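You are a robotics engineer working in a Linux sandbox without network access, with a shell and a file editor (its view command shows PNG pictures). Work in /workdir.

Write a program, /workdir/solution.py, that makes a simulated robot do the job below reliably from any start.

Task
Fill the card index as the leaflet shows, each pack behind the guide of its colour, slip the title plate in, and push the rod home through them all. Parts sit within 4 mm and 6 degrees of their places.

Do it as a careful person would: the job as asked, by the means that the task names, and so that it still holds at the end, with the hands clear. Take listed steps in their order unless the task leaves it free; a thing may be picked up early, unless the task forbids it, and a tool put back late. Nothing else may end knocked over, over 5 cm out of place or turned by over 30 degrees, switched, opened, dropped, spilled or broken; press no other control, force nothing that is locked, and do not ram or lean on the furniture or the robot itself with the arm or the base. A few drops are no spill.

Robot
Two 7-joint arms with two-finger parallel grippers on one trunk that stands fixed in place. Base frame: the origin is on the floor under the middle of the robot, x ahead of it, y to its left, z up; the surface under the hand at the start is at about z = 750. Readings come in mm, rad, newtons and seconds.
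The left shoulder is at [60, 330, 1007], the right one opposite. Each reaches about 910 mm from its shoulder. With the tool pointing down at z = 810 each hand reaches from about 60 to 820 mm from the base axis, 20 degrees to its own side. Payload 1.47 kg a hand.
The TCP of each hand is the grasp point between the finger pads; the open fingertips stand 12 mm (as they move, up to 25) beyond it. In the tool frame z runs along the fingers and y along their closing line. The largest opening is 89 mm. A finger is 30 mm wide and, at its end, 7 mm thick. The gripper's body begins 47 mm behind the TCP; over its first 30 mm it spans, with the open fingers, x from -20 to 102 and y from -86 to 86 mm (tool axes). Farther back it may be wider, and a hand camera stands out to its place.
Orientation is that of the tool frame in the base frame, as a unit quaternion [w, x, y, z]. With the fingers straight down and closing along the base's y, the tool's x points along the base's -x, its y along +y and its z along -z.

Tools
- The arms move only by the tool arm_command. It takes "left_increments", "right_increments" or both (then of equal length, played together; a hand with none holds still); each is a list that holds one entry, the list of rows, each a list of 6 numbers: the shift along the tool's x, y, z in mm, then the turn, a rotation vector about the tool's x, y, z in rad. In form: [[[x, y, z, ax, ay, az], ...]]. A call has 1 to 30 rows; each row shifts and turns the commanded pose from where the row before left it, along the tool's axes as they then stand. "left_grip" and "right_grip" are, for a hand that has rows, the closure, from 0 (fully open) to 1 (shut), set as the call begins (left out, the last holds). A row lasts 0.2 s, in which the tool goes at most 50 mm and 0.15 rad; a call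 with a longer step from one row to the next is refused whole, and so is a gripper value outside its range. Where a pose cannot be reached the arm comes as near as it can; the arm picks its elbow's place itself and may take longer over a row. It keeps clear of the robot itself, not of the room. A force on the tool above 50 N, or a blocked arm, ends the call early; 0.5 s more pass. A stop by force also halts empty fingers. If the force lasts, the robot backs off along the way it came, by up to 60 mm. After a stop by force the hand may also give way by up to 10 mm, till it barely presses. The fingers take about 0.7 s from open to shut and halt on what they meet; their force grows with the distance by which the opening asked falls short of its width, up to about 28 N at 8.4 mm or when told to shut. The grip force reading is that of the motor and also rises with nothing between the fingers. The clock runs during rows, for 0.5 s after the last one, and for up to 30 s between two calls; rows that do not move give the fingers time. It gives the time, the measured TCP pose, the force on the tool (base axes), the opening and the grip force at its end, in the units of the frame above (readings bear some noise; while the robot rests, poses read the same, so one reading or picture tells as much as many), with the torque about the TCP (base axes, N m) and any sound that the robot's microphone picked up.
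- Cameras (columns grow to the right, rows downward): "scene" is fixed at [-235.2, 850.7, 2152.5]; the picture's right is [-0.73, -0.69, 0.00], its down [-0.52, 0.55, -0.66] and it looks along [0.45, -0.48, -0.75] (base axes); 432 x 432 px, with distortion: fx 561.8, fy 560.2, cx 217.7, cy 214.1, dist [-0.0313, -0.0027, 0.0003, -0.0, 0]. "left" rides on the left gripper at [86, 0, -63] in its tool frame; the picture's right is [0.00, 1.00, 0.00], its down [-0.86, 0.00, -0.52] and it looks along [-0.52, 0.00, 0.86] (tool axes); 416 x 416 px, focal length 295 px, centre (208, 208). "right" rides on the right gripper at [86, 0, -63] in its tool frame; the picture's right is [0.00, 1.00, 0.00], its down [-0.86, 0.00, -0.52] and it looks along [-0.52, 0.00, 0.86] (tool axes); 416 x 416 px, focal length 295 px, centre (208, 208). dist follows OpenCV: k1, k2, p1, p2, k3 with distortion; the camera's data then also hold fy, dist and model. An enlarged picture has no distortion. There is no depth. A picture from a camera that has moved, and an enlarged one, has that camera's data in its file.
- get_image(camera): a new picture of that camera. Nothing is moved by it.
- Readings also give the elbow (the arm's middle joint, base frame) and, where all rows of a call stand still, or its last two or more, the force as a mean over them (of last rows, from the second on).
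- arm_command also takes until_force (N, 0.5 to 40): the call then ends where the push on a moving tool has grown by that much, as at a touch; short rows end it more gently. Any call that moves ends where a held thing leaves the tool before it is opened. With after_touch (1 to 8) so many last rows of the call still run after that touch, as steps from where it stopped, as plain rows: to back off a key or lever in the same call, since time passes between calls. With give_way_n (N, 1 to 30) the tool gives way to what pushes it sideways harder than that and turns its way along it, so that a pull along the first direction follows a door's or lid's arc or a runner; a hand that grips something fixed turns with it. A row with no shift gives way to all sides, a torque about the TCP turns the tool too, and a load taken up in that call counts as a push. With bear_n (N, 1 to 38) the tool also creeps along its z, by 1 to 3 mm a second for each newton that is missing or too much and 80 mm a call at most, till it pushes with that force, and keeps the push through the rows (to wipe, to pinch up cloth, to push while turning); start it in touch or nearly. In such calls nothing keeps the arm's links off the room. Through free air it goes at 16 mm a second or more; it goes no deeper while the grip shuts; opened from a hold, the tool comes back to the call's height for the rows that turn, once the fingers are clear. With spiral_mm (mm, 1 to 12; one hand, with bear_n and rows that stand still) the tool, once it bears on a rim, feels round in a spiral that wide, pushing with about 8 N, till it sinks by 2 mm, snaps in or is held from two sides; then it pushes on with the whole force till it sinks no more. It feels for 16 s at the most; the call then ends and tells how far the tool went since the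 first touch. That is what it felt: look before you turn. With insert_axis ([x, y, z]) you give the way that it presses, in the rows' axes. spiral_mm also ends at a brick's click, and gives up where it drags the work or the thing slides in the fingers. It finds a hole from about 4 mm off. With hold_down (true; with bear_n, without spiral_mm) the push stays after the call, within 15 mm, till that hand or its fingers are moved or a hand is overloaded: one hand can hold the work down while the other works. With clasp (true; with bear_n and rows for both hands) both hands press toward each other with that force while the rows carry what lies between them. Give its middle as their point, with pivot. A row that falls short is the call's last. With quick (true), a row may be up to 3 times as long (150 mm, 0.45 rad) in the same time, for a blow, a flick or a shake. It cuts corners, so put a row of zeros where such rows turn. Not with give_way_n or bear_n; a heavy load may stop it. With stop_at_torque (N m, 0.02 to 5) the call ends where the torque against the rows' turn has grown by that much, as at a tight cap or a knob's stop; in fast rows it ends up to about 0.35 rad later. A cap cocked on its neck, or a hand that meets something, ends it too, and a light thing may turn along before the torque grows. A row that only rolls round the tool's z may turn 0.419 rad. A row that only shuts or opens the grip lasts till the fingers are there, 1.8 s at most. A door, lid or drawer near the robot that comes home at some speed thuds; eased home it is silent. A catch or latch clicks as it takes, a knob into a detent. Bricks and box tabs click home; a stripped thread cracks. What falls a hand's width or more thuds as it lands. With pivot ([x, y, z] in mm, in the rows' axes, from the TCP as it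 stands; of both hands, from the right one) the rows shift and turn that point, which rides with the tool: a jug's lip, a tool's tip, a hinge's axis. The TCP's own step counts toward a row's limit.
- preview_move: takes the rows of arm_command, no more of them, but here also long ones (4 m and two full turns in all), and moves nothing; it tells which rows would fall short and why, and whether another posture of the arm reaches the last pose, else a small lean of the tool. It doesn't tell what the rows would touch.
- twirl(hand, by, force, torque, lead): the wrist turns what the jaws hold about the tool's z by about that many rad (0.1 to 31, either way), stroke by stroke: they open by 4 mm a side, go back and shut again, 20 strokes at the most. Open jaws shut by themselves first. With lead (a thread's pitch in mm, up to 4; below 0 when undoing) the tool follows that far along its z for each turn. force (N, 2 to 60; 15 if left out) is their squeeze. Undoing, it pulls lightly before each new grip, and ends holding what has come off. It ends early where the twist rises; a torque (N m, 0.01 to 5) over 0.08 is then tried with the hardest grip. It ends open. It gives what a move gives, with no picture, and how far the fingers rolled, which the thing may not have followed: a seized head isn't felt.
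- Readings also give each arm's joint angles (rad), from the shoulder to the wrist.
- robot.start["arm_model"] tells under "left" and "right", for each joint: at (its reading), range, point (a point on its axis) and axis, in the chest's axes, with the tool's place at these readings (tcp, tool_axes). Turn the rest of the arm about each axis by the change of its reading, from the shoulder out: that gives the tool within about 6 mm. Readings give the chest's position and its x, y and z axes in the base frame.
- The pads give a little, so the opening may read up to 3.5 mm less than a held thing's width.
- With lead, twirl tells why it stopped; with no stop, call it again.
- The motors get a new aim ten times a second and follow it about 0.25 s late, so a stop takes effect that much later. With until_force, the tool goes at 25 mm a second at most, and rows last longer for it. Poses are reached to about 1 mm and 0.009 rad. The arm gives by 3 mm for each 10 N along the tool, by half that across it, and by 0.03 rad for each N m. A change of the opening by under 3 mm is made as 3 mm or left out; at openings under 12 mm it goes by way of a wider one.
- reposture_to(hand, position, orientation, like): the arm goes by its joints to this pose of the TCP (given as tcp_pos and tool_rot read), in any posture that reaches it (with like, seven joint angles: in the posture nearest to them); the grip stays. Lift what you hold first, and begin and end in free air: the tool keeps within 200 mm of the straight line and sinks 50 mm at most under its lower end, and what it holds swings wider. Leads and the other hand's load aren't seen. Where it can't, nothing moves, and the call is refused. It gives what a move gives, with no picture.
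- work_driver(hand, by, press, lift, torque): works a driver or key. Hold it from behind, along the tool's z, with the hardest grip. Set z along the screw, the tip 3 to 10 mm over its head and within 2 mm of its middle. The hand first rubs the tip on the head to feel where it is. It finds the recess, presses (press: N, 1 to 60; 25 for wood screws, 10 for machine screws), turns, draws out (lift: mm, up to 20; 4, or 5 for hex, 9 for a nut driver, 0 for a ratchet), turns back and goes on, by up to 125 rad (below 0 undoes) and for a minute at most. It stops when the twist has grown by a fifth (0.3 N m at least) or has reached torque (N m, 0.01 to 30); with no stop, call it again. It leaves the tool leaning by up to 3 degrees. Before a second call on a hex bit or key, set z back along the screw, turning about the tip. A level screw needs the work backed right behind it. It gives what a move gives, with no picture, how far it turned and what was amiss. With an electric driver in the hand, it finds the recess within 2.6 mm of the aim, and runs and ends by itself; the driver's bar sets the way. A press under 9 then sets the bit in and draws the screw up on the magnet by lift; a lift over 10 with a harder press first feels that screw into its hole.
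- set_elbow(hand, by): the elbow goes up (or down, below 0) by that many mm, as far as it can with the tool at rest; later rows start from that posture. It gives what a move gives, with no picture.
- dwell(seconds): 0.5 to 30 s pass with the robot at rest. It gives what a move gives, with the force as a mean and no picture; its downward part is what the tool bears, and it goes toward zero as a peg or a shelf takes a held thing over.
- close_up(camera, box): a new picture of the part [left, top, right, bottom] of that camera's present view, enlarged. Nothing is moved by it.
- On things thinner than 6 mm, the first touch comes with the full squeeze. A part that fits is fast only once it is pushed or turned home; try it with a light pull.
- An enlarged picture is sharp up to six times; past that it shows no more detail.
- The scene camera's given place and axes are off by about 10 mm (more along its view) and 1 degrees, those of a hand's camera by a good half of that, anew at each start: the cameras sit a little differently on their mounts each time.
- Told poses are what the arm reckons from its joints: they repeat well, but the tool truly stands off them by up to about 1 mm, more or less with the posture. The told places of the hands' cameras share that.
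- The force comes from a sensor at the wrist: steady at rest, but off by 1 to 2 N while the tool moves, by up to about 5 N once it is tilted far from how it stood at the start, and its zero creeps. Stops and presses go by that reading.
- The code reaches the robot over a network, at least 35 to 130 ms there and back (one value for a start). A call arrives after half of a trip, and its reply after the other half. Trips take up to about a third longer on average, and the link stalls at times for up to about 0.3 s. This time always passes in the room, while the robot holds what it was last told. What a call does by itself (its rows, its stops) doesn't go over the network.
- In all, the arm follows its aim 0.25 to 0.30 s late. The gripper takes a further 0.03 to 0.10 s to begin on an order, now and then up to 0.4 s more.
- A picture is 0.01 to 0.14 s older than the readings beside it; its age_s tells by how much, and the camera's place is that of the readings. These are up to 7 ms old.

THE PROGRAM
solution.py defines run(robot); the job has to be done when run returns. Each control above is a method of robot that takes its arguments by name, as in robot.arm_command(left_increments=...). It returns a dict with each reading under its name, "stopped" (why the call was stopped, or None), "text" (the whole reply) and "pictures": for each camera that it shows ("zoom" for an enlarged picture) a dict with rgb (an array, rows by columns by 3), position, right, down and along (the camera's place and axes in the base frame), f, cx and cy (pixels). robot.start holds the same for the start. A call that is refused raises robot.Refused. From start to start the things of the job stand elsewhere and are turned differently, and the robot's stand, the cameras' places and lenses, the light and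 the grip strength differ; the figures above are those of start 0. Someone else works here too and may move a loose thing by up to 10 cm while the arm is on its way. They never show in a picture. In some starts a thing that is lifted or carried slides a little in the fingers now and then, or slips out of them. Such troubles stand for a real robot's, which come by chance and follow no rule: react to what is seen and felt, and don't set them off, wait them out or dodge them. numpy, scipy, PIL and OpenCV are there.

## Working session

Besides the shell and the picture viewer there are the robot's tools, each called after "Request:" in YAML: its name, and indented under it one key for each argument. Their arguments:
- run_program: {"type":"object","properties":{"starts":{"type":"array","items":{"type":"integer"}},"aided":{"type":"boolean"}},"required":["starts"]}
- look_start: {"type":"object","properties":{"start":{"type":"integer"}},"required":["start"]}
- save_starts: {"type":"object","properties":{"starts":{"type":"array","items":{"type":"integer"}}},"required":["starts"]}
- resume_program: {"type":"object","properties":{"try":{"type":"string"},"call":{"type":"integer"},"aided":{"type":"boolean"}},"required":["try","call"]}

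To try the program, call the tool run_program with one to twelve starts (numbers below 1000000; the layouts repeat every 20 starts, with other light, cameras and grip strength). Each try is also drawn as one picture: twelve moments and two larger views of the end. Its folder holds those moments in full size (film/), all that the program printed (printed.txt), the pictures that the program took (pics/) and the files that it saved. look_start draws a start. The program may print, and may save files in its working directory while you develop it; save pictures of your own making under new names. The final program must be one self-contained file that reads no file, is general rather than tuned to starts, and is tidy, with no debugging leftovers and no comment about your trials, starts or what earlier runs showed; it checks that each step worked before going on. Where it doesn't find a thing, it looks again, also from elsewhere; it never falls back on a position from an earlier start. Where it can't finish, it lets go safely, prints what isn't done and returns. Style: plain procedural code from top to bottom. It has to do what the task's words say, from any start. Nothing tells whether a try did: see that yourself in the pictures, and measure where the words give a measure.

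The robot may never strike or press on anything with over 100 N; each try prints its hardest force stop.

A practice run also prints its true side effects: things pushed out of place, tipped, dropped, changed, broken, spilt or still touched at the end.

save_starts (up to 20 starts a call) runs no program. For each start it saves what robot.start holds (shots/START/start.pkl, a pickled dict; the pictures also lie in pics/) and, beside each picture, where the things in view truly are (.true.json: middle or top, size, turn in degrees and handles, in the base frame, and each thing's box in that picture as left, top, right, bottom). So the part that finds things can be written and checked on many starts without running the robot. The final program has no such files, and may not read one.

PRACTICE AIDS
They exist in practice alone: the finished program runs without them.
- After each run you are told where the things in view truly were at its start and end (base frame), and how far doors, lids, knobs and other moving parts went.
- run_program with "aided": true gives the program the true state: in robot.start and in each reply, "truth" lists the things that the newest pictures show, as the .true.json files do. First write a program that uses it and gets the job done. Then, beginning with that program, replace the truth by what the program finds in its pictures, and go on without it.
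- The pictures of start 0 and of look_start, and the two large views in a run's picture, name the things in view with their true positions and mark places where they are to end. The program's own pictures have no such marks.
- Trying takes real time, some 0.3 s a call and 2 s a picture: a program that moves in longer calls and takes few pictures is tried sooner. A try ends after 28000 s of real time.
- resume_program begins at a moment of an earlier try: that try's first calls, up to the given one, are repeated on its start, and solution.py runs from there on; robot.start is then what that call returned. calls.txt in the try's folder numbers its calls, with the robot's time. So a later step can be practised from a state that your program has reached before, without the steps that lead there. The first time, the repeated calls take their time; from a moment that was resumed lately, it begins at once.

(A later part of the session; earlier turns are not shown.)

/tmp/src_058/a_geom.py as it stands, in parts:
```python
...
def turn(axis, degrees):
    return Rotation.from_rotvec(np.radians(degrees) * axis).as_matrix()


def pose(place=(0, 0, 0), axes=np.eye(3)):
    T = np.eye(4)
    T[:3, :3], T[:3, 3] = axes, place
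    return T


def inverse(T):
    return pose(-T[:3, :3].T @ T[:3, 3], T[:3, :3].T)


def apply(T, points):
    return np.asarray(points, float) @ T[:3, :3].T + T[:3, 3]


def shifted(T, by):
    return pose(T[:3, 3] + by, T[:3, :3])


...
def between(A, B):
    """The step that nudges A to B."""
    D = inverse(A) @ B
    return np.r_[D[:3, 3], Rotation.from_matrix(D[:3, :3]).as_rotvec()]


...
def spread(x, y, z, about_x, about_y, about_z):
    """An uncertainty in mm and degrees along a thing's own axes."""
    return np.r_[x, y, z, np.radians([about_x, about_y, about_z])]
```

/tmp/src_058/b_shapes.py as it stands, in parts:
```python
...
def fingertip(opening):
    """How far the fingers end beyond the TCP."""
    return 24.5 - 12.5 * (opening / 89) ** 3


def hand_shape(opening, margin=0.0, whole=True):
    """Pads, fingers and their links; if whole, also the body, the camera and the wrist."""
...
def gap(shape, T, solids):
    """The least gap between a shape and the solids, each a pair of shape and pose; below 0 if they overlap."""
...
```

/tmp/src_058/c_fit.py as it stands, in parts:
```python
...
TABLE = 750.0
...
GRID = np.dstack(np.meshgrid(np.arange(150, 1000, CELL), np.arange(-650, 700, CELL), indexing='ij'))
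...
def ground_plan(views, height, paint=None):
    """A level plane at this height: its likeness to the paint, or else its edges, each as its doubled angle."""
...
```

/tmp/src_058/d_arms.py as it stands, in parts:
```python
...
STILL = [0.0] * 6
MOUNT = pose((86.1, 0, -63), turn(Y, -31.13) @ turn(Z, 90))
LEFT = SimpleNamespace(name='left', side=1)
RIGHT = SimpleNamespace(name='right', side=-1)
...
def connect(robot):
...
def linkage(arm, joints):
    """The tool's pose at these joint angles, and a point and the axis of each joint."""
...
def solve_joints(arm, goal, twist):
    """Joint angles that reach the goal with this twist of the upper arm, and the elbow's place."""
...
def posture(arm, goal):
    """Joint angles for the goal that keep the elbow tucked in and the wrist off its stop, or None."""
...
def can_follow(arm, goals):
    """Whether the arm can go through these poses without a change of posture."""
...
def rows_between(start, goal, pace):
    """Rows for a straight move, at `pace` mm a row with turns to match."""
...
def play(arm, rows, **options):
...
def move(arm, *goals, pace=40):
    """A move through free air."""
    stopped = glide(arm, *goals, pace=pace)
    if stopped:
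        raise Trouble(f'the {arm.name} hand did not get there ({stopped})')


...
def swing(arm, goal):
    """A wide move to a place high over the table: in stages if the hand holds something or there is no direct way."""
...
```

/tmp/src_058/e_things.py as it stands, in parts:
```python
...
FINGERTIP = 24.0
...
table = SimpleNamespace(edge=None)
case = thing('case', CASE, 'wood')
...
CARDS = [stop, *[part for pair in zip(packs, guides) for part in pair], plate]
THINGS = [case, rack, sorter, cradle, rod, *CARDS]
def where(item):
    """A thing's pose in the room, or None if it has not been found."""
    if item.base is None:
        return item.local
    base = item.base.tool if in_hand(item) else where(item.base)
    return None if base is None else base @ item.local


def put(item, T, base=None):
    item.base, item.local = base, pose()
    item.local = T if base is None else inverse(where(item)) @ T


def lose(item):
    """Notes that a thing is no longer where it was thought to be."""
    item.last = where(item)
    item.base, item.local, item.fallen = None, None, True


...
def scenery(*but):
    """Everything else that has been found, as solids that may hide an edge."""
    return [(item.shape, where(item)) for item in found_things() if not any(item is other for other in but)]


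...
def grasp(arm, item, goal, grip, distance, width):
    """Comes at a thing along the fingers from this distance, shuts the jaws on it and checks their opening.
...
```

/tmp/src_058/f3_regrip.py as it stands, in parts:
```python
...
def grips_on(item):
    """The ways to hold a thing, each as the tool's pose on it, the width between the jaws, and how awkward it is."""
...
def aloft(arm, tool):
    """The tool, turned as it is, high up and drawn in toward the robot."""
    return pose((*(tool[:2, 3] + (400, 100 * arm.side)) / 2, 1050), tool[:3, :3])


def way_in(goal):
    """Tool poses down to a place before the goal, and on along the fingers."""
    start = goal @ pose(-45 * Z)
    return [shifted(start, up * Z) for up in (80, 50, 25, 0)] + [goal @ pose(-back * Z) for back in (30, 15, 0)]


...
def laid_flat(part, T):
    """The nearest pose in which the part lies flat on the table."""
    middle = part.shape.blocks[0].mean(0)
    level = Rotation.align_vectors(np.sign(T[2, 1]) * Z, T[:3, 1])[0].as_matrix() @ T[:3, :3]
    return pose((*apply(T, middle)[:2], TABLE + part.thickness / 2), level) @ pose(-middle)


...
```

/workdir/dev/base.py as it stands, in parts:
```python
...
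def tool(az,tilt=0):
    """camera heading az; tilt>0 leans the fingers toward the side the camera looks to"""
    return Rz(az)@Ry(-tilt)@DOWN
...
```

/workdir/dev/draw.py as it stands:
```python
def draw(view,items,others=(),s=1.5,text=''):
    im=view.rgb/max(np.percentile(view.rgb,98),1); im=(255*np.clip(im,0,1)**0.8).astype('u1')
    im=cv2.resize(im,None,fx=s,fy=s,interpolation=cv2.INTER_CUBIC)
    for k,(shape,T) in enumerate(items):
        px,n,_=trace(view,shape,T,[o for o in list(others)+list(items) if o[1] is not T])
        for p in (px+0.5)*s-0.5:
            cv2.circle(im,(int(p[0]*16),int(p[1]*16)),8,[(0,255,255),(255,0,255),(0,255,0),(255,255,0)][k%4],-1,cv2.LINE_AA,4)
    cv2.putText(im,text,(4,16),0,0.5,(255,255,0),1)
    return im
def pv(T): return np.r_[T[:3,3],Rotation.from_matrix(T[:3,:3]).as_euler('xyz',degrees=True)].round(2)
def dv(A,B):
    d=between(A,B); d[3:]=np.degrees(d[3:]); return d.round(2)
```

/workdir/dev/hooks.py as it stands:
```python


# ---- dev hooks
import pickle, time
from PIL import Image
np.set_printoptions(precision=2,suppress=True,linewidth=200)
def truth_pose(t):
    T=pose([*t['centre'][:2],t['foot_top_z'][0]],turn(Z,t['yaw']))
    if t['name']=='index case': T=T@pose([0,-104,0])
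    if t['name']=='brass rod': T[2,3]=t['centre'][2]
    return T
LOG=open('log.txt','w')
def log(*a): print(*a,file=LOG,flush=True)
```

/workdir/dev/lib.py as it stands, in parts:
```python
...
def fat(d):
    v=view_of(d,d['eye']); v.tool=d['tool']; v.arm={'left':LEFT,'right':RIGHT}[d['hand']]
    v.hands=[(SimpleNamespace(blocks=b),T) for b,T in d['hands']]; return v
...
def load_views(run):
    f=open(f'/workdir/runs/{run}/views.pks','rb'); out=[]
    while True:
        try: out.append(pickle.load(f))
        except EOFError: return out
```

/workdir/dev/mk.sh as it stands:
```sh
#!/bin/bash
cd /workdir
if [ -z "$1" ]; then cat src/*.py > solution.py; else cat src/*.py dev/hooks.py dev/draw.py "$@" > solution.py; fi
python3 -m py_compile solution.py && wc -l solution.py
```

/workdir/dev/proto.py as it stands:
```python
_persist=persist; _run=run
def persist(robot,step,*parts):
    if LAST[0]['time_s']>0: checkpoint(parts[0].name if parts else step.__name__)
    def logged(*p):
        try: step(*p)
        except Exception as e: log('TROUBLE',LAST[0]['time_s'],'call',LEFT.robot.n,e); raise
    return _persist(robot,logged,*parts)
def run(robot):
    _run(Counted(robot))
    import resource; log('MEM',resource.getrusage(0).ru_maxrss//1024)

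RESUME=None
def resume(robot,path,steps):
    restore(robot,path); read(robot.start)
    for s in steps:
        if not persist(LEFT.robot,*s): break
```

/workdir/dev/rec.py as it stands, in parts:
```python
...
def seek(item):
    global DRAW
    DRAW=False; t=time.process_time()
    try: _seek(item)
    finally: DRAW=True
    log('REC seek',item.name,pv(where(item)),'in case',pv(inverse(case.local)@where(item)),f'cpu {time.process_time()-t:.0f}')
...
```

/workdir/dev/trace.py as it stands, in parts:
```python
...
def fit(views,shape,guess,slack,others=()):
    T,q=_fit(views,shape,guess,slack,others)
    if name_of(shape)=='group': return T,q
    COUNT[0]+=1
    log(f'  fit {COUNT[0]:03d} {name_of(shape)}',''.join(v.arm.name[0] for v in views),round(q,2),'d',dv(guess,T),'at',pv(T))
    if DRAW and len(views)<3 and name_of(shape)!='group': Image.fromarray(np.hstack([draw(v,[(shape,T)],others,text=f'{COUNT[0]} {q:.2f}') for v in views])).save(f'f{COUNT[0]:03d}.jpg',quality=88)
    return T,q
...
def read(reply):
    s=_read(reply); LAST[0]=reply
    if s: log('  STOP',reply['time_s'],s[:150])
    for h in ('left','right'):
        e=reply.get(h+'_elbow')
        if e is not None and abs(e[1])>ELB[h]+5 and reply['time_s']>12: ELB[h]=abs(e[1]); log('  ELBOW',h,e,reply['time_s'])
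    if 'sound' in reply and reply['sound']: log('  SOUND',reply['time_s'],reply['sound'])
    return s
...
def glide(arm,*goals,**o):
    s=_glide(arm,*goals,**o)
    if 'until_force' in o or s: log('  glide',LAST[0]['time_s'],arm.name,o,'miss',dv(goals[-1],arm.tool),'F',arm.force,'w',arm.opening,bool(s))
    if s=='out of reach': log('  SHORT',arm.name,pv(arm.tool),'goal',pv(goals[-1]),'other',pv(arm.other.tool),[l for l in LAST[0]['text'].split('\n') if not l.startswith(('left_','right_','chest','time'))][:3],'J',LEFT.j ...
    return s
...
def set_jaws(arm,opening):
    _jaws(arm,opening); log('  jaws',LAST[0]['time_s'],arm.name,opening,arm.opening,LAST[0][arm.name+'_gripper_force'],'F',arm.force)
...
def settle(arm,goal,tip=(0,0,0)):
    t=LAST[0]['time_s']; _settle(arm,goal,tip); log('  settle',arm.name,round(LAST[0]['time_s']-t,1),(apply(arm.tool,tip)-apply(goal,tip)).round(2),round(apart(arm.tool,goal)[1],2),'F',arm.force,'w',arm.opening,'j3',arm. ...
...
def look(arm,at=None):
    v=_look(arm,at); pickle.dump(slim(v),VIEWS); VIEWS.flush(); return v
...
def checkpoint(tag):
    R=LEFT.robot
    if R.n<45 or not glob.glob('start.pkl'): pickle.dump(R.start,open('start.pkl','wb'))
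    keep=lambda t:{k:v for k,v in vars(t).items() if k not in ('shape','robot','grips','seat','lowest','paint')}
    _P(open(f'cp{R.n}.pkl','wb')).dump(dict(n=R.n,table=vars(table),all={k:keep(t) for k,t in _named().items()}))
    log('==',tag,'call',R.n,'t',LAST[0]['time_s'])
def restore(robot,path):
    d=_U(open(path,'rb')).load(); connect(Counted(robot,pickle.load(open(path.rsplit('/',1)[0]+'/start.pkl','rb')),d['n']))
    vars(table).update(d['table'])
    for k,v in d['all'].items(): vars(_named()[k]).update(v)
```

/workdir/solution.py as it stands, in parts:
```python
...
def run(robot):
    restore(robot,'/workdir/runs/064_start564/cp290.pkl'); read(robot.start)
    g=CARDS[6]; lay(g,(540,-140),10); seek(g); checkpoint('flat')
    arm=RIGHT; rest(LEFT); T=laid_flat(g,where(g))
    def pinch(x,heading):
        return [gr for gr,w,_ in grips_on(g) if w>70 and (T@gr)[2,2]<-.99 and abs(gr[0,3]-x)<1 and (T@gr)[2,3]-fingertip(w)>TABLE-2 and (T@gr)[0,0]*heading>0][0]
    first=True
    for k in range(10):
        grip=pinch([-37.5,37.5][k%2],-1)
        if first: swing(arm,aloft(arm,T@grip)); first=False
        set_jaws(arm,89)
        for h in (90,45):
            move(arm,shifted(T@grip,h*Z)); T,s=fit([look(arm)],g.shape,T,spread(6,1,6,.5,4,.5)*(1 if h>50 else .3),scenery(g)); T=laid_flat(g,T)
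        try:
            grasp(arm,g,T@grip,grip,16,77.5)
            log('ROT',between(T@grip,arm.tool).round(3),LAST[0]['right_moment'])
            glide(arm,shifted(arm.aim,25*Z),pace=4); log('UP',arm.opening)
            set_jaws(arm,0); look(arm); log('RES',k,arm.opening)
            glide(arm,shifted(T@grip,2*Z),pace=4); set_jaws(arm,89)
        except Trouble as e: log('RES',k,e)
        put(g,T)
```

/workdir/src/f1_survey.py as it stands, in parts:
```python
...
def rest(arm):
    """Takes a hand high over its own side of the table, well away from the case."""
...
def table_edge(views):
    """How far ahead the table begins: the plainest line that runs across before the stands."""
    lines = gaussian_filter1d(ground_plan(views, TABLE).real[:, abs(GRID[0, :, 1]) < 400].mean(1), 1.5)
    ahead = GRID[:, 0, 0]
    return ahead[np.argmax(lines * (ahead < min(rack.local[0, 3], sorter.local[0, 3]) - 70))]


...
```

```bash
cd /workdir; cat > /tmp/x.py <<'E'

def run(robot):
    restore(robot,'/workdir/runs/064_start564/cp290.pkl'); read(robot.start); LEFT.aim,RIGHT.aim=LEFT.tool,RIGHT.tool
    case.local=shifted(case.local,5*Y)
    g=CARDS[6]; put(g,pose((430,-150,751),turn(X,90))); lose(g); seek(g); checkpoint('flat')
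    arm=RIGHT; rest(LEFT); T=laid_flat(g,where(g))
    def pinch(x,heading):
        return [gr for gr,w,_ in grips_on(g) if w>70 and (T@gr)[2,2]<-.99 and abs(gr[0,3]-x)<1 and (T@gr)[2,3]-fingertip(w)>TABLE-2 and (T@gr)[1,0]*heading>0][0]
    first=True
    for k in range(6):
        grip=pinch([-37.5,37.5][k%2],-1)
        if gap(hand_shape(89),T@grip,scenery(g))<2: continue
        if first: swing(arm,aloft(arm,T@grip)); first=False
        set_jaws(arm,89)
        for h in (90,45):
            move(arm,shifted(T@grip,h*Z)); T,s=fit([look(arm)],g.shape,T,spread(6,1,6,.5,4,.5)*(1 if h>50 else .3),scenery(g)); T=laid_flat(g,T)
        try:
            grasp(arm,g,T@grip,grip,16,77.5)
            log('ROT',between(T@grip,arm.tool).round(3),LAST[0]['right_moment'])
            glide(arm,shifted(arm.aim,25*Z),pace=4); log('UP',arm.opening)
            set_jaws(arm,0); look(arm); log('RES',k,arm.opening)
            if arm.opening>70: glide(arm,shifted(T@grip,2*Z),pace=4)
            set_jaws(arm,89)
        except Trouble as e: log('RES',k,e)
        put(g,T)
E
dev/mk.sh dev/trace.py dev/proto.py dev/rec.py /tmp/x.py
```

```text
1947 solution.py
```

Request:
resume_program:
  try: "063_start564"
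  call: 521

```text
start 564: the program ran to its end; ended at 988 s after 136 calls; force stops 0; side effects: none; picture: runs/066_start564/film.png
truly, at the start (base frame, mm): index case middle [422.0, 20.0, 794.0], turned 102.0 degrees; index pack middle [417.0, 267.0, 795.0], turned 5.0 degrees; tab guide middle [469.0, -416.0, 805.0], turned 18.0 degrees; index pack middle [427.0, 159.0, 795.0], turned 5.0 degrees; tab guide middle [440.0, -325.0, 805.0], turned 18.0 degrees; index pack middle [411.0, 338.0, 795.0], turned 5.0 degrees; tab guide middle [479.0, -447.0, 805.0], turned 18.0 degrees; index pack middle [424.0, 195.0, 795.0], turned 5.0 degrees; tab guide middle [430.0, -295.0, 805.0], turned 18.0 degrees; index pack middle [414.0, 302.0, 795.0], turned 5.0 degrees; tab guide middle [459.0, -386.0, 805.0], turned 18.0 degrees; index pack middle [420.0, 231.0, 795.0], turned 5.0 degrees; tab guide middle [449.0, -356.0, 805.0], turned 18.0 degrees; back stop middle [598.0, 172.0, 785.0], turned 21.0 degrees; title plate middle [420.0, -264.0, 778.0], turned 18.0 degrees; brass rod middle [597.0, -377.0, 770.0], turned -14.0 degrees
truly, at the end (base frame, mm): index case middle [485.0, -1.0, 794.0], turned -90.0 degrees; index pack middle [417.0, 266.0, 795.0], turned 5.0 degrees; tab guide middle [469.0, -416.0, 805.0], turned 18.0 degrees; index pack middle [427.0, 159.0, 795.0], turned 5.0 degrees; index pack middle [411.0, 338.0, 795.0], turned 5.0 degrees; tab guide middle [479.0, -447.0, 805.0], turned 18.0 degrees; index pack middle [499.0, -1.0, 795.0], turned -90.0 degrees; tab guide middle [443.0, -143.0, 751.0], turned -68.0 degrees; index pack middle [527.0, 0.0, 795.0], turned -90.0 degrees; tab guide middle [513.0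, -1.0, 805.0], turned -90.0 degrees; index pack middle [555.0, 0.0, 795.0], turned -90.0 degrees; tab guide middle [541.0, 0.0, 805.0], turned -90.0 degrees; back stop middle [575.0, 0.0, 793.0], turned -90.0 degrees; title plate middle [420.0, -264.0, 778.0], turned 18.0 degrees; brass rod middle [597.0, -377.0, 770.0], turned -14.0 degrees; guide sorter middle [449.0, -356.0, 763.0], turned 18.0 degrees
```

```bash
cd /workdir; grep -E "^==|TROUBLE|REC|STOP|RES|UP|ROT|jaws.* (71|0 )|glide" runs/066_start564/log.txt | cut -c1-170
```

```text
REC seek pink guide [ 396.78 -163.    751.31  -90.31    0.12  -69.94] in case [162.3   16.15   0.74 -90.28   0.04  20.01] cpu 7
== flat call 322 t 861.7
  glide 876.4 right {'pace': 3, 'until_force': 4} miss [-0.08 -0.24  0.05  0.35 -0.1   0.06] F [-0.2 -0.4  1.8] w 88.7 False
  jaws 879.3 right 71.5 77.2 19.0 F [-2.3 -1.4 13.8]
ROT [-0.35 -3.   -0.45 -0.    0.   -0.  ] [-0.07, 0.19, 0.02]
  STOP 881.5 stopped in row 8 (right hand): the held thing left the tool; the commanded pose is now the measured one
  glide 881.5 right {'pace': 4} miss [ 0.32 -0.02 -0.27 -0.2   0.1  -0.27] F [-0.6 -0.2  1.2] w 72.1 True
UP 72.1
  jaws 883.1 right 0 0.0 15.7 F [-0.4 -0.1  1.3]
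RES 0 0.0
  glide 896.8 right {'pace': 3, 'until_force': 4} miss [ 0.16 -0.52 -0.25 -0.09  0.07  0.05] F [-0.1 -0.3  1.4] w 88.7 False
  jaws 899.8 right 71.5 76.8 19.5 F [-1.2 -1.7 14. ]
ROT [-0.19 -3.   -0.25 -0.    0.    0.  ] [-0.02, 0.26, 0.03]
  STOP 901.2 stopped in row 5 (right hand): the held thing left the tool; the commanded pose is now the measured one
  glide 901.2 right {'pace': 4} miss [-0.35 -0.01  9.22  0.03 -0.02  0.03] F [-0.1 -0.2  1.5] w 71.6 True
UP 71.6
  jaws 903.0 right 0 0.0 14.3 F [ 0.1 -0.2  1.7]
RES 1 0.0
  glide 915.1 right {'pace': 3, 'until_force': 4} miss [-0.37  0.04 -0.25 -0.09  0.07 -0.03] F [-0.2 -0.4  1.3] w 88.7 False
  jaws 918.3 right 71.5 76.8 19.7 F [-1.8 -1.3 14. ]
ROT [-0.88 -2.6  -0.45 -0.    0.   -0.  ] [-0.06, 0.28, 0.03]
UP 76.8
  jaws 921.5 right 0 76.8 17.9 F [ 0.1 -0.3  0.6]
RES 2 76.8
  glide 934.8 right {'pace': 3, 'until_force': 4} miss [ 0.04 -0.58  0.35 -0.09  0.07  0.05] F [-0.1 -0.4  1.2] w 88.7 False
  jaws 937.8 right 71.5 76.8 19.0 F [-4.3 -3.4 16.5]
ROT [ 0.04 -2.29 -0.35 -0.    0.    0.  ] [-0.07, 0.17, 0.08]
  STOP 940.0 stopped in row 8 (right hand): the held thing left the tool; the commanded pose is now the measured one
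  glide 940.0 right {'pace': 4} miss [-0.42 -0.36 -0.36  0.03 -0.02  0.04] F [-0.3 -0.3  1.2] w 71.6 True
UP 71.6
  jaws 941.6 right 0 0.0 12.1 F [-0.4 -0.1  1.1]
RES 3 0.0
  glide 955.1 right {'pace': 3, 'until_force': 4} miss [ 0.03  0.13  0.05  0.19 -0.13 -0.07] F [ 0.  -0.6  1.3] w 88.4 False
  jaws 958.3 right 71.5 77.2 19.1 F [-2.9 -2.  15.8]
ROT [-0.27 -2.13 -0.35 -0.   -0.   -0.  ] [-0.06, 0.23, -0.01]
  STOP 960.5 stopped in row 8 (right hand): the held thing left the tool; the commanded pose is now the measured one
  glide 960.5 right {'pace': 4} miss [ 0.17 -0.81  0.33 -0.06  0.04 -0.05] F [-0.1 -0.3  1.3] w 72.1 True
UP 72.1
  jaws 962.1 right 0 0.0 16.1 F [ 0.  -0.3  1.5]
RES 4 0.0
  glide 977.2 right {'pace': 3, 'until_force': 4} miss [-0.07 -0.59 -0.25  0.09 -0.06 -0.09] F [-0.1 -0.3  1.4] w 88.4 False
  jaws 980.2 right 71.5 77.2 18.5 F [-1.5 -1.9 14.1]
ROT [-0.01 -2.08 -0.55 -0.    0.   -0.  ] [-0.03, 0.2, 0.05]
UP 77.2
  jaws 983.4 right 0 77.2 18.0 F [-0.1 -0.2  1.2]
RES 5 77.2
```

```bash
cd /workdir; cat > /tmp/x.py <<'E'

def variant(arm,goal,v):
    settle(arm,goal@pose(-16*Z),FINGERTIP*Z)
    if v in 'AB':
        glide(arm,goal,pace=3,until_force=4); play(arm,[[0,0,2,0,0,0]]*3); arm.aim=arm.aim@pose(6*Z)
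        set_jaws(arm,71.5); log('ROT',between(goal,arm.tool).round(3),LAST[0]['right_moment'],arm.force)
        if v=='B':
            a=arm.tool; play(arm,rows_between(arm.aim,a,1)+[STILL]); arm.aim=a; log('ROT',between(goal,arm.tool).round(3),LAST[0]['right_moment'],arm.force)
    if v in 'CD':
        d={'C':1.5,'D':3}[v]
        glide(arm,goal@pose(d*Z),pace=3)
        set_jaws(arm,71.5); log('ROT',between(goal,arm.tool).round(3),LAST[0]['right_moment'],arm.force)
def run(robot):
    restore(robot,'/workdir/runs/066_start564/cp322.pkl'); read(robot.start); LEFT.aim,RIGHT.aim=LEFT.tool,RIGHT.tool
    g=CARDS[6]; arm=RIGHT; rest(LEFT); T=laid_flat(g,where(g)); home=T
    def pinch(x,heading):
        return [gr for gr,w,_ in grips_on(g) if w>70 and (T@gr)[2,2]<-.99 and abs(gr[0,3]-x)<1 and (T@gr)[2,3]-fingertip(w)>TABLE-2 and (T@gr)[1,0]*heading>0][0]
    first=True
    for k,v in enumerate('BCD'*6):
        grip=pinch([-37.5,37.5][k%2],-1)
        if gap(hand_shape(89),T@grip,scenery(g))<2: continue
        if first: swing(arm,aloft(arm,T@grip)); first=False
        set_jaws(arm,89)
        for h in (90,45):
            move(arm,shifted(T@grip,h*Z)); T,s=fit([look(arm)],g.shape,T,spread(6,1,6,.5,4,.5)*(1 if h>50 else .3),scenery(g)); T=laid_flat(g,T)
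        variant(arm,T@grip,v)
        glide(arm,shifted(T@grip,25*Z),pace=4); w=arm.opening
        set_jaws(arm,0); read(robot.dwell(seconds=6))
        S,s=fit([look(arm)],g.shape,arm.tool@inverse(grip),spread(2,1,2,2,1,2))
        log('RES',v,k,w,arm.opening,round(s,2),[round(apply(inverse(arm.tool)@S,(grip[0,3],0,z))[2],2) for z in (0,77.5)],dv(arm.tool@inverse(grip),S))
        if arm.opening>70: glide(arm,shifted(home@grip,25*Z),shifted(home@grip,2*Z),pace=4); T=home
        set_jaws(arm,89)
        put(g,T)
E
dev/mk.sh dev/trace.py dev/proto.py dev/rec.py /tmp/x.py; head -3 runs/066_start564/calls.txt; awk '$2>860 && $2<863' runs/066_start564/calls.txt
```

```text
1955 solution.py
1 3.7 s reposture_to
2 7.2 s reposture_to
3 8.8 s arm_command
553 861.7 s reposture_to
```

Request:
resume_program:
  try: "066_start564"
  call: 553

```text
start 564: the program ran to its end; ended at 1297 s after 284 calls; force stops 1, the hardest at 50 N; side effects: none; picture: runs/067_start564/film.png
truly, at the start (base frame, mm): index case middle [422.0, 20.0, 794.0], turned 102.0 degrees; index pack middle [417.0, 267.0, 795.0], turned 5.0 degrees; tab guide middle [469.0, -416.0, 805.0], turned 18.0 degrees; index pack middle [427.0, 159.0, 795.0], turned 5.0 degrees; tab guide middle [440.0, -325.0, 805.0], turned 18.0 degrees; index pack middle [411.0, 338.0, 795.0], turned 5.0 degrees; tab guide middle [479.0, -447.0, 805.0], turned 18.0 degrees; index pack middle [424.0, 195.0, 795.0], turned 5.0 degrees; tab guide middle [430.0, -295.0, 805.0], turned 18.0 degrees; index pack middle [414.0, 302.0, 795.0], turned 5.0 degrees; tab guide middle [459.0, -386.0, 805.0], turned 18.0 degrees; index pack middle [420.0, 231.0, 795.0], turned 5.0 degrees; tab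 guide middle [449.0, -356.0, 805.0], turned 18.0 degrees; back stop middle [598.0, 172.0, 785.0], turned 21.0 degrees; title plate middle [420.0, -264.0, 778.0], turned 18.0 degrees; brass rod middle [597.0, -377.0, 770.0], turned -14.0 degrees
truly, at the end (base frame, mm): index case middle [485.0, -1.0, 794.0], turned -90.0 degrees; index pack middle [417.0, 266.0, 795.0], turned 5.0 degrees; tab guide middle [469.0, -416.0, 805.0], turned 18.0 degrees; index pack middle [427.0, 159.0, 795.0], turned 5.0 degrees; index pack middle [411.0, 338.0, 795.0], turned 5.0 degrees; tab guide middle [479.0, -447.0, 805.0], turned 18.0 degrees; index pack middle [499.0, -1.0, 795.0], turned -90.0 degrees; tab guide middle [454.0, -137.0, 751.0], turned -68.0 degrees; index pack middle [527.0, 0.0, 795.0], turned -90.0 degrees; tab guide middle [513.0, -1.0, 805.0], turned -90.0 degrees; index pack middle [555.0, 0.0, 795.0], turned -90.0 degrees; tab guide middle [541.0, 0.0, 805.0], turned -90.0 degrees; back stop middle [575.0, 0.0, 793.0], turned -90.0 degrees; title plate middle [420.0, -264.0, 778.0], turned 18.0 degrees; brass rod middle [597.0, -377.0, 770.0], turned -14.0 degrees; guide sorter middle [449.0, -356.0, 763.0], turned 18.0 degrees
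```

```bash
cd /workdir; grep -E "RES|ROT" runs/067_start564/log.txt | sed 's/np.float64//g' | cut -c1-170
```

```text
ROT [-0.06 -2.16 -0.45 -0.   -0.    0.  ] [-0.05, 0.22, 0.0] [-2.9 -2.1 16. ]
ROT [-0.15 -2.51 -0.75 -0.   -0.    0.  ] [0.1, 0.14, 0.02] [-0.9 -1.2  5.3]
RES B 0 77.2 0.0 0.29 [(14.72), (14.15)] [ 0.67 -0.08 -0.43  0.43 -0.34 -0.4 ]
ROT [ 0.34 -2.48 -2.95  0.01 -0.   -0.  ] [0.12, -0.07, 0.01] [-0.5 -1.   8.7]
RES C 1 72.1 0.0 0.48 [(17.84), (18.29)] [ 4.09  1.9   5.88 -0.32  0.82  2.14]
ROT [-0.82 -3.58 -2.95  0.01 -0.    0.  ] [0.06, -0.1, -0.02] [-0.6 -0.7  3.7]
RES D 2 71.6 0.0 0.37 [(14.71), (15.94)] [-0.5   0.3  -2.71 -0.91  0.39  0.21]
ROT [-0.26 -2.32 -3.15  0.02 -0.    0.01] [0.16, -0.43, 0.03] [-6.4 -3.1 21.3]
ROT [-0.36 -2.35 -2.85  0.01 -0.    0.  ] [0.13, -0.16, 0.01] [-1.3 -0.9  4.9]
RES B 3 72.1 0.0 0.13 [(14.6), (14.78)] [ 0.77  0.01  3.35 -0.13  0.02  0.08]
ROT [-0.24 -1.04 -0.65 -0.    0.   -0.  ] [-0.1, 0.28, 0.0] [-2.4 -1.3  9.6]
RES D 5 77.2 0.0 0.19 [(13.22), (9.8)] [-0.88 -0.42  0.88  2.54 -0.62 -1.38]
ROT [-0.27 -2.3  -0.65 -0.   -0.    0.  ] [-0.09, 0.25, 0.01] [-2.3 -1.5 15.5]
ROT [-0.27 -2.3  -0.85  0.    0.    0.  ] [0.05, 0.07, -0.03] [-0.4 -0.7  4. ]
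RES B 6 77.2 77.2 0.75 [(14.44), (14.09)] [ 1.   -0.09 -0.01  0.26  0.3   0.03]
ROT [-0.38 -1.53 -3.25  0.    0.01 -0.01] [0.02, 0.14, 0.04] [-1.9 -0.7  9.4]
RES C 7 71.6 0.0 0.31 [(17.01), (20.45)] [ 4.76  0.95  1.43 -2.54  0.31  2.31]
ROT [ 0.03 -1.17 -0.55 -0.    0.    0.  ] [-0.08, 0.1, 0.0] [-2.  -0.8  9.7]
RES D 8 71.6 0.0 0.39 [(15.11), (16.55)] [-0.2   0.2  -3.33 -1.07  1.2  -0.54]
ROT [-0.05 -2.15 -0.25 -0.   -0.    0.  ] [-0.08, 0.18, 0.04] [-1.8 -1.5 14. ]
ROT [-0.05 -2.15 -0.55 -0.   -0.    0.01] [0.0, -0.06, 0.01] [-0.4  0.1  1.4]
RES B 9 76.8 76.8 0.76 [(15.02), (14.91)] [-1.75  0.35  0.16  0.08  0.03  0.18]
ROT [-0.32 -0.85 -0.65  0.    0.   -0.  ] [-0.08, 0.03, 0.04] [-2.1 -0.6  7.4]
RES C 10 77.2 77.2 0.75 [(14.63), (14.18)] [ 0.12  0.1  -0.08  0.34  0.25  0.01]
ROT [-0.16 -3.13 -3.25  0.01  0.   -0.01] [0.0, -0.07, 0.01] [-0.7 -0.1  3.8]
RES D 11 72.1 0.0 0.15 [(14.67), (15.44)] [ 0.36  0.1   0.97 -0.57 -0.05  0.04]
ROT [ 0.01 -1.94 -0.55 -0.   -0.    0.01] [-0.12, 0.15, -0.03] [-3.1 -1.3 15.7]
ROT [ 0.   -1.62 -0.85 -0.   -0.    0.01] [-0.02, -0.06, 0.0] [-0.3  0.1  1.5]
RES B 12 77.2 77.2 0.75 [(14.62), (14.19)] [-0.05  0.12  0.13  0.32 -0.11  0.08]
ROT [ 0.05 -1.85 -3.15 -0.   -0.   -0.  ] [-0.05, 0.1, 0.03] [-1.5 -0.4  9.4]
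RES C 13 71.6 0.0 0.51 [(18.65), (16.66)] [5.05 1.6  4.25 1.51 1.12 3.83]
ROT [-0.01 -2.36 -0.45 -0.   -0.   -0.  ] [-0.12, 0.21, 0.04] [-2.8 -1.8 16.4]
ROT [ 0.05 -2.23 -0.65  0.    0.   -0.  ] [0.0, -0.04, 0.0] [-1.4 -0.3  4. ]
RES B 15 77.2 77.2 0.77 [(15.13), (15.01)] [-1.59  0.39 -0.03  0.09 -0.24  0.3 ]
ROT [-0.17 -1.42 -4.05  0.01 -0.   -0.01] [-0.12, 0.05, 0.01] [-0.4  0.   3.5]
RES C 16 72.1 0.0 0.32 [(15.36), (16.9)] [-0.3   0.81  0.96 -1.14  0.29  0.  ]
ROT [ 0.11 -2.72 -2.75  0.02 -0.    0.  ] [0.02, -0.04, -0.02] [-0.2  0.7  5.3]
RES D 17 72.1 0.0 0.15 [(13.84), (15.13)] [ 0.68 -0.06  2.09 -0.96  0.14 -0.97]
```

```bash
cd /workdir; grep -E "RES|fit|STOP|jaws.* 71" runs/067_start564/log.txt | sed 's/np.float64//g; s/  */ /g; s/pink guide//' | cut -c1-110 | head -48
```

```text
 fit 001  r 0.79 d [-0.35 -0.29 0.18 -0.04 -0.08 -0.04] at [ 396.83 -162.61 751.49 -90.04 -0.04 -69.86]
 fit 002  r 0.75 d [ 0.34 -0.33 0.21 0.05 -0.02 0.02] at [ 397.14 -162.86 751.53 -89.95 0.02 -69.84]
 jaws 881.4 right 71.5 77.2 19.4 F [-2.9 -2.1 16. ]
 fit 003  r 0.29 d [ 0.67 -0.08 -0.43 0.43 -0.34 -0.4 ] at [ 397.61 -163.53 776.03 -89.74 -0.37 -69.3 ]
RES B 0 77.2 0.0 0.29 [(14.72), (14.15)] [ 0.67 -0.08 -0.43 0.43 -0.34 -0.4 ]
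 fit 004  r 0.86 d [ 0.54 -0.09 0.55 -0.05 -0.48 -0.03] at [ 397.84 -163.18 751.29 -90.05 -0.03 -69.36]
 fit 005  r 0.83 d [-0.23 -0.21 0.25 0.02 0.04 0.02] at [ 397.99 -162.88 751.41 -89.98 0.02 -69.41]
 jaws 911.3 right 71.5 73.3 3.0 F [-0.5 -1. 8.7]
 STOP 912.4 stopped in row 4 (right hand): the held thing left the tool; the commanded pose is now the measure
 fit 006  r 0.48 d [ 4.09 1.9 5.88 -0.32 0.82 2.14] at [ 405.51 -164.5 760.24 -90.02 2.08 -70.04]
RES C 1 72.1 0.0 0.48 [(17.84), (18.29)] [ 4.09 1.9 5.88 -0.32 0.82 2.14]
 fit 007  r 0.81 d [-0.94 -0.31 1.79 -0.12 -0.09 -0.11] at [ 399.33 -161.37 751.51 -90.12 -0.11 -69.32]
 fit 008  r 0.75 d [ 0.01 -0.25 0.09 0.03 -0.11 -0.01] at [ 399.43 -161.35 751.45 -89.97 -0.01 -69.21]
 STOP 936.8 stopped in row 2 (right hand): the held thing left the tool; the commanded pose is now the measure
 jaws 936.8 right 71.5 72.1 1.0 F [-0.6 -0.7 3.7]
 fit 009  r 0.37 d [-0.5 0.3 -2.71 -0.91 0.39 0.21] at [ 396.35 -162.26 773.91 -91.26 0.52 -69.62]
RES D 2 71.6 0.0 0.37 [(14.71), (15.94)] [-0.5 0.3 -2.71 -0.91 0.39 0.21]
 fit 010  r 0.87 d [-1.14 -0.06 5.83 0.06 0.9 -0. ] at [ 404.47 -158.21 751.26 -89.94 0. -70.11]
 fit 011  r 0.82 d [-0.32 -0.23 0.16 0.04 -0. 0.03] at [ 404.51 -157.86 751.43 -89.96 0.03 -70.11]
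 jaws 961.9 right 71.5 71.2 18.2 F [-6.4 -3.1 21.3]
 STOP 963.0 stopped in row 2 (right hand): the held thing left the tool; the commanded pose is now the measure
 fit 012  r 0.13 d [ 0.77 0.01 3.35 -0.13 0.02 0.08] at [ 407.55 -157.12 774.46 -91.05 -0.01 -70.23]
RES B 3 72.1 0.0 0.13 [(14.6), (14.78)] [ 0.77 0.01 3.35 -0.13 0.02 0.08]
 fit 013  r 0.85 d [-0.11 0.11 8.02 -0. -0.93 -0.06] at [ 412.02 -155.02 751.09 -90. -0.06 -69.18]
 fit 014  r 0.82 d [-0.48 -0.2 -0.03 0.03 0.14 0.03] at [ 411.82 -154.59 751.4 -89.97 0.03 -69.33]
 jaws 990.1 right 71.5 77.2 18.6 F [-2.4 -1.3 9.6]
 fit 015  r 0.19 d [-0.88 -0.42 0.88 2.54 -0.62 -1.38] at [ 412.1 -153.99 776.89 -87.57 -1.45 -68.73]
RES D 5 77.2 0.0 0.19 [(13.22), (9.8)] [-0.88 -0.42 0.88 2.54 -0.62 -1.38]
 fit 016  r 0.8 d [ 0.02 -0.34 4.44 -0. -1.94 -0.17] at [ 415.99 -153.04 751.54 -90. -0.17 -67.39]
 fit 017  r 0.75 d [-0.03 -0.21 0. 0.04 -0.17 -0.01] at [ 415.98 -153.01 751.41 -89.96 -0.01 -67.22]
 jaws 1014.8 right 71.5 77.2 19.0 F [-2.3 -1.5 15.5]
 fit 018  r 0.75 d [ 1. -0.09 -0.01 0.26 0.3 0.03] at [ 417.16 -153.44 776.03 -89.9 0.06 -67.71]
RES B 6 77.2 77.2 0.75 [(14.44), (14.09)] [ 1. -0.09 -0.01 0.26 0.3 0.03]
 fit 019  r 0.86 d [ 0.37 -0.04 0.47 0.02 0.29 -0. ] at [ 397.35 -163.19 751.24 -89.98 -0. -70.23]
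 fit 020  r 0.83 d [-0.17 -0.17 0.05 0.02 -0.01 0.04] at [ 397.34 -163.01 751.37 -89.98 0.04 -70.22]
 jaws 1042.8 right 71.5 74.0 4.0 F [-1.9 -0.7 9.4]
 STOP 1043.9 stopped in row 3 (right hand): the held thing left the tool; the commanded pose is now the measur
 fit 021  r 0.31 d [ 4.76 0.95 1.43 -2.54 0.31 2.31] at [ 401.18 -166.94 760.21 -92.35 2.03 -70.24]
RES C 7 71.6 0.0 0.31 [(17.01), (20.45)] [ 4.76 0.95 1.43 -2.54 0.31 2.31]
 fit 022  r 0.8 d [ 0.83 -0.41 1.1 -0.06 0.16 -0.14] at [ 398.66 -163.41 751.61 -90.06 -0.14 -70.37]
 fit 023  r 0.75 d [-0.3 -0.26 0.05 0.04 -0.02 0. ] at [ 398.6 -163.11 751.46 -89.96 0. -70.36]
 jaws 1066.1 right 71.5 76.8 19.4 F [-2. -0.8 9.7]
 STOP 1067.8 stopped in row 7 (right hand): the held thing left the tool; the commanded pose is now the measur
 fit 024  r 0.39 d [-0.2 0.2 -3.33 -1.07 1.2 -0.54] at [ 395.67 -164.15 770.54 -91.13 -0.46 -71.56]
RES D 8 71.6 0.0 0.39 [(15.11), (16.55)] [-0.2 0.2 -3.33 -1.07 1.2 -0.54]
 fit 025  r 0.86 d [ 0.09 -0.27 4.61 0.07 1.28 -0.04] at [ 402.98 -161.64 751.47 -89.93 -0.04 -71.63]
 fit 026  r 0.83 d [-0.23 -0.08 0.04 -0. 0.15 -0.02] at [ 402.94 -161.41 751.28 -90. -0.02 -71.78]
 jaws 1090.9 right 71.5 77.2 19.0 F [-1.8 -1.5 14. ]
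```

```bash
cd /workdir; cat > dev/t45.py <<'E'
exec(open('/workdir/dev/lib.py').read())
S=pickle.load(open('/workdir/runs/064_start564/start.pkl','rb')); connect(SimpleNamespace(start=S))
print(RIGHT.range.T); T,P,A=linkage(RIGHT,np.zeros(7)); print(P.round(),A.round(1),T[:3,3])
T,P,A=linkage(RIGHT,np.array([0.5,0,0,1.5,0,1.3,0])); print(P.round(),T[:3,3])
def level(heading,cam):
    z=turn(Z,heading)@X; x=turn(Z,90*cam)@z; return np.c_[x,np.cross(z,x),z]
for edge in (230,280,330,380,430):
  for y in (-200,-100,0,100):
    out=[]
    for h in (-75,-60,-45,-30,0,30,45,60,75):
      s=''
      for cam in (1,-1):
        R=level(h,cam); G=pose((edge-8-15*abs(np.sin(np.radians(h))),y,751.2),R)@pose(-24*Z)
        if R[0,0]>0.55: s+=' '; continue
        s+='#' if posture(RIGHT,G) is not None else '+' if any(solve_joints(RIGHT,G,t)[0] is not None for t in (-1.2,-.6,0,.6,1.2)) else '.'
      out.append(s)
    print(edge,'%5d'%y,'|'.join(out))
E
OMP_NUM_THREADS=1 python3 dev/t45.py
```

```text
[[-3.05 -2.02 -3.05 -0.05 -3.05 -1.66 -3.05]
 [ 3.05  2.06  3.05  3.16  3.05  3.11  3.05]]
[[  60. -330. 1007.]
 [  60. -330. 1007.]
 [  60. -330. 1300.]
 [ 113. -330. 1300.]
 [  35. -330. 1642.]
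 [  35. -330. 1642.]
 [ -41. -330. 1739.]] [[ 0.  0.  1.]
 [-0.  1.  0.]
 [ 0. -0.  1.]
 [-0.  1.  0.]
 [ 0. -0.  1.]
 [-0.  1.  0.]
 [ 0. -0.  1.]] [ -40.96 -330.22 1889.02]
[[  60. -330. 1007.]
 [  60. -330. 1007.]
 [  60. -330. 1300.]
 [ 106. -305. 1300.]
 [ 401. -144. 1401.]
 [ 401. -144. 1401.]
 [ 492.  -94. 1335.]] [ 536.42  -69.63 1194.29]
230  -200  #| #| #|##|##|..|. |+ |+ 
230  -100  #| #| #|##|##|##|. |. |. 
230     0  #| #| #|##|##|#.|# |# |. 
230   100  .| .| #|##|##|#+|# |# |+ 
280  -200  #| #| #|#+|##|..|. |+ |+ 
280  -100  #| #| #|##|##|#.|# |. |# 
280     0  #| #| #|##|##|#.|# |. |. 
280   100  .| .| #|##|##|#+|# |# |+ 
330  -200  #| #| #|#+|##|#+|+ |+ |+ 
330  -100  #| #| #|##|##|#.|. |. |+ 
330     0  #| #| #|##|##|#+|# |. |. 
330   100  .| .| #|##|##|#+|# |+ |+ 
380  -200  #| #| #|##|#.|.+|. |+ |+ 
380  -100  #| #| #|##|#+|#.|. |. |+ 
380     0  #| #| #|##|##|#+|# |+ |+ 
380   100  .| .| #|##|##|#+|# |+ |+ 
430  -200  #| #| #|##|#.|.#|. |+ |+ 
430  -100  #| #| #|##|#+|#+|. |+ |+ 
430     0  .| #| #|##|##|#+|+ |+ |+ 
430   100  .| .| #|##|##|#+|# |+ |+ 
```

```bash
cd /workdir; cat > dev/t46.py <<'E'
exec(open('/workdir/dev/lib.py').read())
S=pickle.load(open('/workdir/runs/064_start564/start.pkl','rb')); connect(SimpleNamespace(start=S))
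# table edge at several y from the overview pictures of logged runs
for r in ['064_start564','060_start548','047_start502','045_start313','044_start310','040_start303','040_start300']:
    D=load_views(r); M={d['hand']:inverse(d['tool'])@d['eye'] for d in D[12:]}; V=[fat(d) for d in D[:4]]
    for v in V: v.eye=v.tool@M[v.arm.name]
    e=table_edge(V) if False else None
    P=ground_plan(V,TABLE).real; out=[]
    for y in (-300,-150,0,150,300):
        l=gaussian_filter1d(P[:,abs(GRID[0,:,1]-y)<60].mean(1),1); a=GRID[:,0,0]; l=l*(abs((a-230+25)%50-25)<12)*(a<445); k=l.argmax()
        out.append(round(a[k]+1.5*(l[k-1]-l[k+1])/(l[k-1]+l[k+1]-2*l[k]),1))
    print(r,np.array(out))
def pitched(heading,cam,pitch):
    z=X; x=cam*Y; return turn(Z,heading)@turn(Y,pitch)@np.c_[x,np.cross(z,x),z]
for edge in (230,280,330,430):
  for y in (-300,-200,-100,0,100):
    out=[]
    for h in (-60,-45,-30,-15,0,15,30,45,60):
      s=''
      for cam in (1,-1):
        G=pose((edge-12,y,751.2),pitched(h,cam,38))@pose(-24*Z)
        w=way_in(G)
        s+='#' if can_follow(RIGHT,[aloft(RIGHT,w[0]),*w[::3],shifted(w[-1],90*Z)]) else '+' if posture(RIGHT,G) is not None else '.'
      out.append(s)
    print(edge,'%5d'%y,'|'.join(out))
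E
OMP_NUM_THREADS=1 python3 dev/t46.py
```

```text
064_start564 [279.1 279.  280.3 282.1 281.9]
060_start548 [230.  228.8 229.2 230.1 230.3]
047_start502 [329.7 329.8 329.5 330.  330.3]
045_start313 [429.3 429.7 429.7 430.6 429.8]
044_start310 [380.3 379.8 380.1 380.6 380.8]
040_start303 [279.7 278.9 279.6 280.4 281. ]
040_start300 [381.  381.  380.5 380.8 380.6]
230  -300 ++|..|..|..|..|..|..|..|..
230  -200 ##|##|++|++|..|..|..|..|..
230  -100 ##|##|##|++|++|++|..|..|..
230     0 ##|##|##|##|++|++|++|++|++
230   100 ##|##|##|##|#+|++|++|++|++
280  -300 ##|++|..|..|..|..|..|..|++
280  -200 ##|##|++|++|..|..|..|..|..
280  -100 ##|##|##|#+|++|++|++|..|.+
280     0 ##|##|##|##|#+|++|++|++|+.
280   100 ##|##|##|##|#+|#+|++|+#|##
330  -300 ##|##|++|..|..|..|..|++|+#
330  -200 ##|##|#+|++|++|..|..|..|++
330  -100 ##|##|##|#+|#+|++|++|+.|++
330     0 ##|##|##|##|#+|++|++|++|++
330   100 ##|##|##|##|#+|#+|++|+#|#.
430  -300 ##|##|#+|++|++|++|++|+#|##
430  -200 ##|##|##|#+|#+|++|++|+#|+#
430  -100 ##|##|##|#+|#+|++|++|++|+#
430     0 ##|##|##|##|#+|#+|+#|#.|+#
430   100 ##|##|##|##|#+|#+|++|+#|+#
```

```bash
cd /workdir; cat > dev/scen.py <<'E'
exec(open('/workdir/dev/lib.py').read())
NAMED={t.name:t for t in THINGS+[LEFT,RIGHT]}
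class U(pickle.Unpickler):
    def persistent_load(s,k): return MOUNT if k=='MOUNT' else NAMED[k]
def load(path):
    d=U(open(path,'rb')).load(); connect(SimpleNamespace(start=pickle.load(open(path.rsplit('/',1)[0]+'/start.pkl','rb'))))
    vars(table).update(d['table'])
    for k,v in d['all'].items(): vars(NAMED[k]).update(v)
def scenes():
    seen={}
    for r in sorted(glob.glob('/workdir/runs/0[3-6]*'),reverse=True):
        c=sorted(glob.glob(r+'/cp*.pkl'),key=lambda p:int(p.split('cp')[-1][:-4])); lay=int(r.split('start')[1])%20
        if len(c)>=8 and lay not in seen and '043_start310' not in r and glob.glob(r+'/start.pkl') and int(c[0].split('cp')[-1][:-4])<70: seen[lay]=c
    return seen
def fall(g,rnd):
    a,b=where(g)[:3,3],apply(case.local,g.seat[:3,3])
    for _ in range(2000):
        p=a+(b-a)*rnd.random()+rnd.normal(size=3)*45
        T=pose((*p[:2],751.2),turn(Z,rnd.uniform(0,360))@turn(X,rnd.choice([90,-90])))@pose(-38.75*Z)
        if gap(g.shape,T,scenery(g))>0 and p[0]>table.edge+10: return T
E
cat > dev/t47.py <<'E'
exec(open('/workdir/dev/scen.py').read())
rnd=np.random.default_rng(0); tot=np.zeros(3)
for lay,c in sorted(scenes().items()):
    res=[]
    for k in range(6):
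        load(c[3+2*(k%2)]); g=next(x for x in guides if x.base is sorter); T=fall(g,rnd)
        if T is None: continue
        put(g,T); O=scenery(g); m=apply(T,38.75*Z); left=table.edge+13-m[0]
        free=lambda w: gap(g.shape,shifted(T,w),O)>0
        st=any(all(free(f*np.array([left,dy,0])) for f in np.linspace(1,0.05,14)) for dy in range(-160,161,16))
        ok=st
        if not st:
            n=max(1,round(abs(left)/12)); q=[(0,0)]; seen=set(q)
            for i,j in q:
                if i==n: ok=True; break
                for d in product((1,0,-1),repeat=2):
                    cell=(i+d[0],j+d[1])
                    if cell not in seen and cell[0]>-5 and abs(cell[1])<18:
                        seen.add(cell)
                        if free(np.array([left/n*cell[0],12*cell[1],0])): q.append(cell)
        res.append('S' if st else 'r' if ok else '-')
    print(lay,table.edge,''.join(res),flush=True)
E
OMP_NUM_THREADS=1 timeout 550 python3 dev/t47.py
```

```text
0 381.0 ------
1 381.0 SSrSSS
2 330.0 ------
3 279.0 ------
4 279.0 SSrSSS
5 279.0 ---SS-
6 231.0 -SSSS-
7 381.0 rSrSS
8 231.0 -S----
9 231.0 ----rr
11 378.0 --r---
12 432.0 SrSSSS
13 429.0 rr---S
14 330.0 r--SSS
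15 330.0 SSSS-S
16 330.0 -r----
17 429.0 SSSSrS
18 330.0 S-r---
19 330.0 SrSSSS
```

```bash
cd /workdir; cat > /tmp/x.py <<'E'

def variant(arm,goal,v):
    set_jaws(arm,84)
    settle(arm,goal@pose(-16*Z),FINGERTIP*Z)
    d={'L':3,'M':5.5,'H':9}[v]
    glide(arm,goal@pose(d*Z),pace=3); arm.aim=goal@pose(d*Z); log('ROT0',between(goal,arm.tool).round(2)[:3],LAST[0]['right_moment'],arm.force,arm.opening)
    for w in (80,76):
        set_jaws(arm,w); log('ROT',w,between(goal,arm.tool).round(2)[:3],LAST[0]['right_moment'],arm.force,arm.opening,LAST[0]['right_gripper_force'])
    a=arm.tool; play(arm,rows_between(arm.aim,a,1)+[STILL]); arm.aim=a
def run(robot):
    global DRAW
    restore(robot,'/workdir/runs/066_start564/cp322.pkl'); read(robot.start); LEFT.aim,RIGHT.aim=LEFT.tool,RIGHT.tool
    g=CARDS[6]; arm=RIGHT; rest(LEFT); T=laid_flat(g,where(g)); home=T; DRAW=False
    def pinch(x,heading):
        return [gr for gr,w,_ in grips_on(g) if w>70 and (T@gr)[2,2]<-.99 and abs(gr[0,3]-x)<1 and (T@gr)[2,3]-fingertip(w)>TABLE-2 and (T@gr)[1,0]*heading>0][0]
    first=True
    for k,v in enumerate('LMH'*8):
        grip=pinch([-37.5,37.5][k%2],-1)
        if gap(hand_shape(89),T@grip,scenery(g))<2: continue
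        if first: swing(arm,aloft(arm,T@grip)); first=False
        set_jaws(arm,89)
        for h in (90,45):
            move(arm,shifted(T@grip,h*Z)); T,s=fit([look(arm)],g.shape,T,spread(6,1,6,.5,4,.5)*(1 if h>50 else .3),scenery(g)); T=laid_flat(g,T)
        if s<.6: log('RES lost'); return
        variant(arm,T@grip,v); w0=arm.opening
        glide(arm,shifted(T@grip,15*Z),pace=4); w=arm.opening
        read(robot.dwell(seconds=8))
        S,s=fit([look(arm)],g.shape,arm.tool@inverse(grip),spread(2,1,2,2,1,2))
        log('RES',v,k,w0,w,arm.opening,round(s,2),[round(apply(inverse(arm.tool)@S,(grip[0,3],0,z))[2],2) for z in (0,77.5)] if s>.6 else '')
        if s>.6: glide(arm,shifted(home@grip,15*Z),shifted(home@grip,2*Z),pace=4); T=home
        set_jaws(arm,89)
        put(g,T)
E
dev/mk.sh dev/trace.py dev/proto.py dev/rec.py /tmp/x.py
```

```text
1954 solution.py
```

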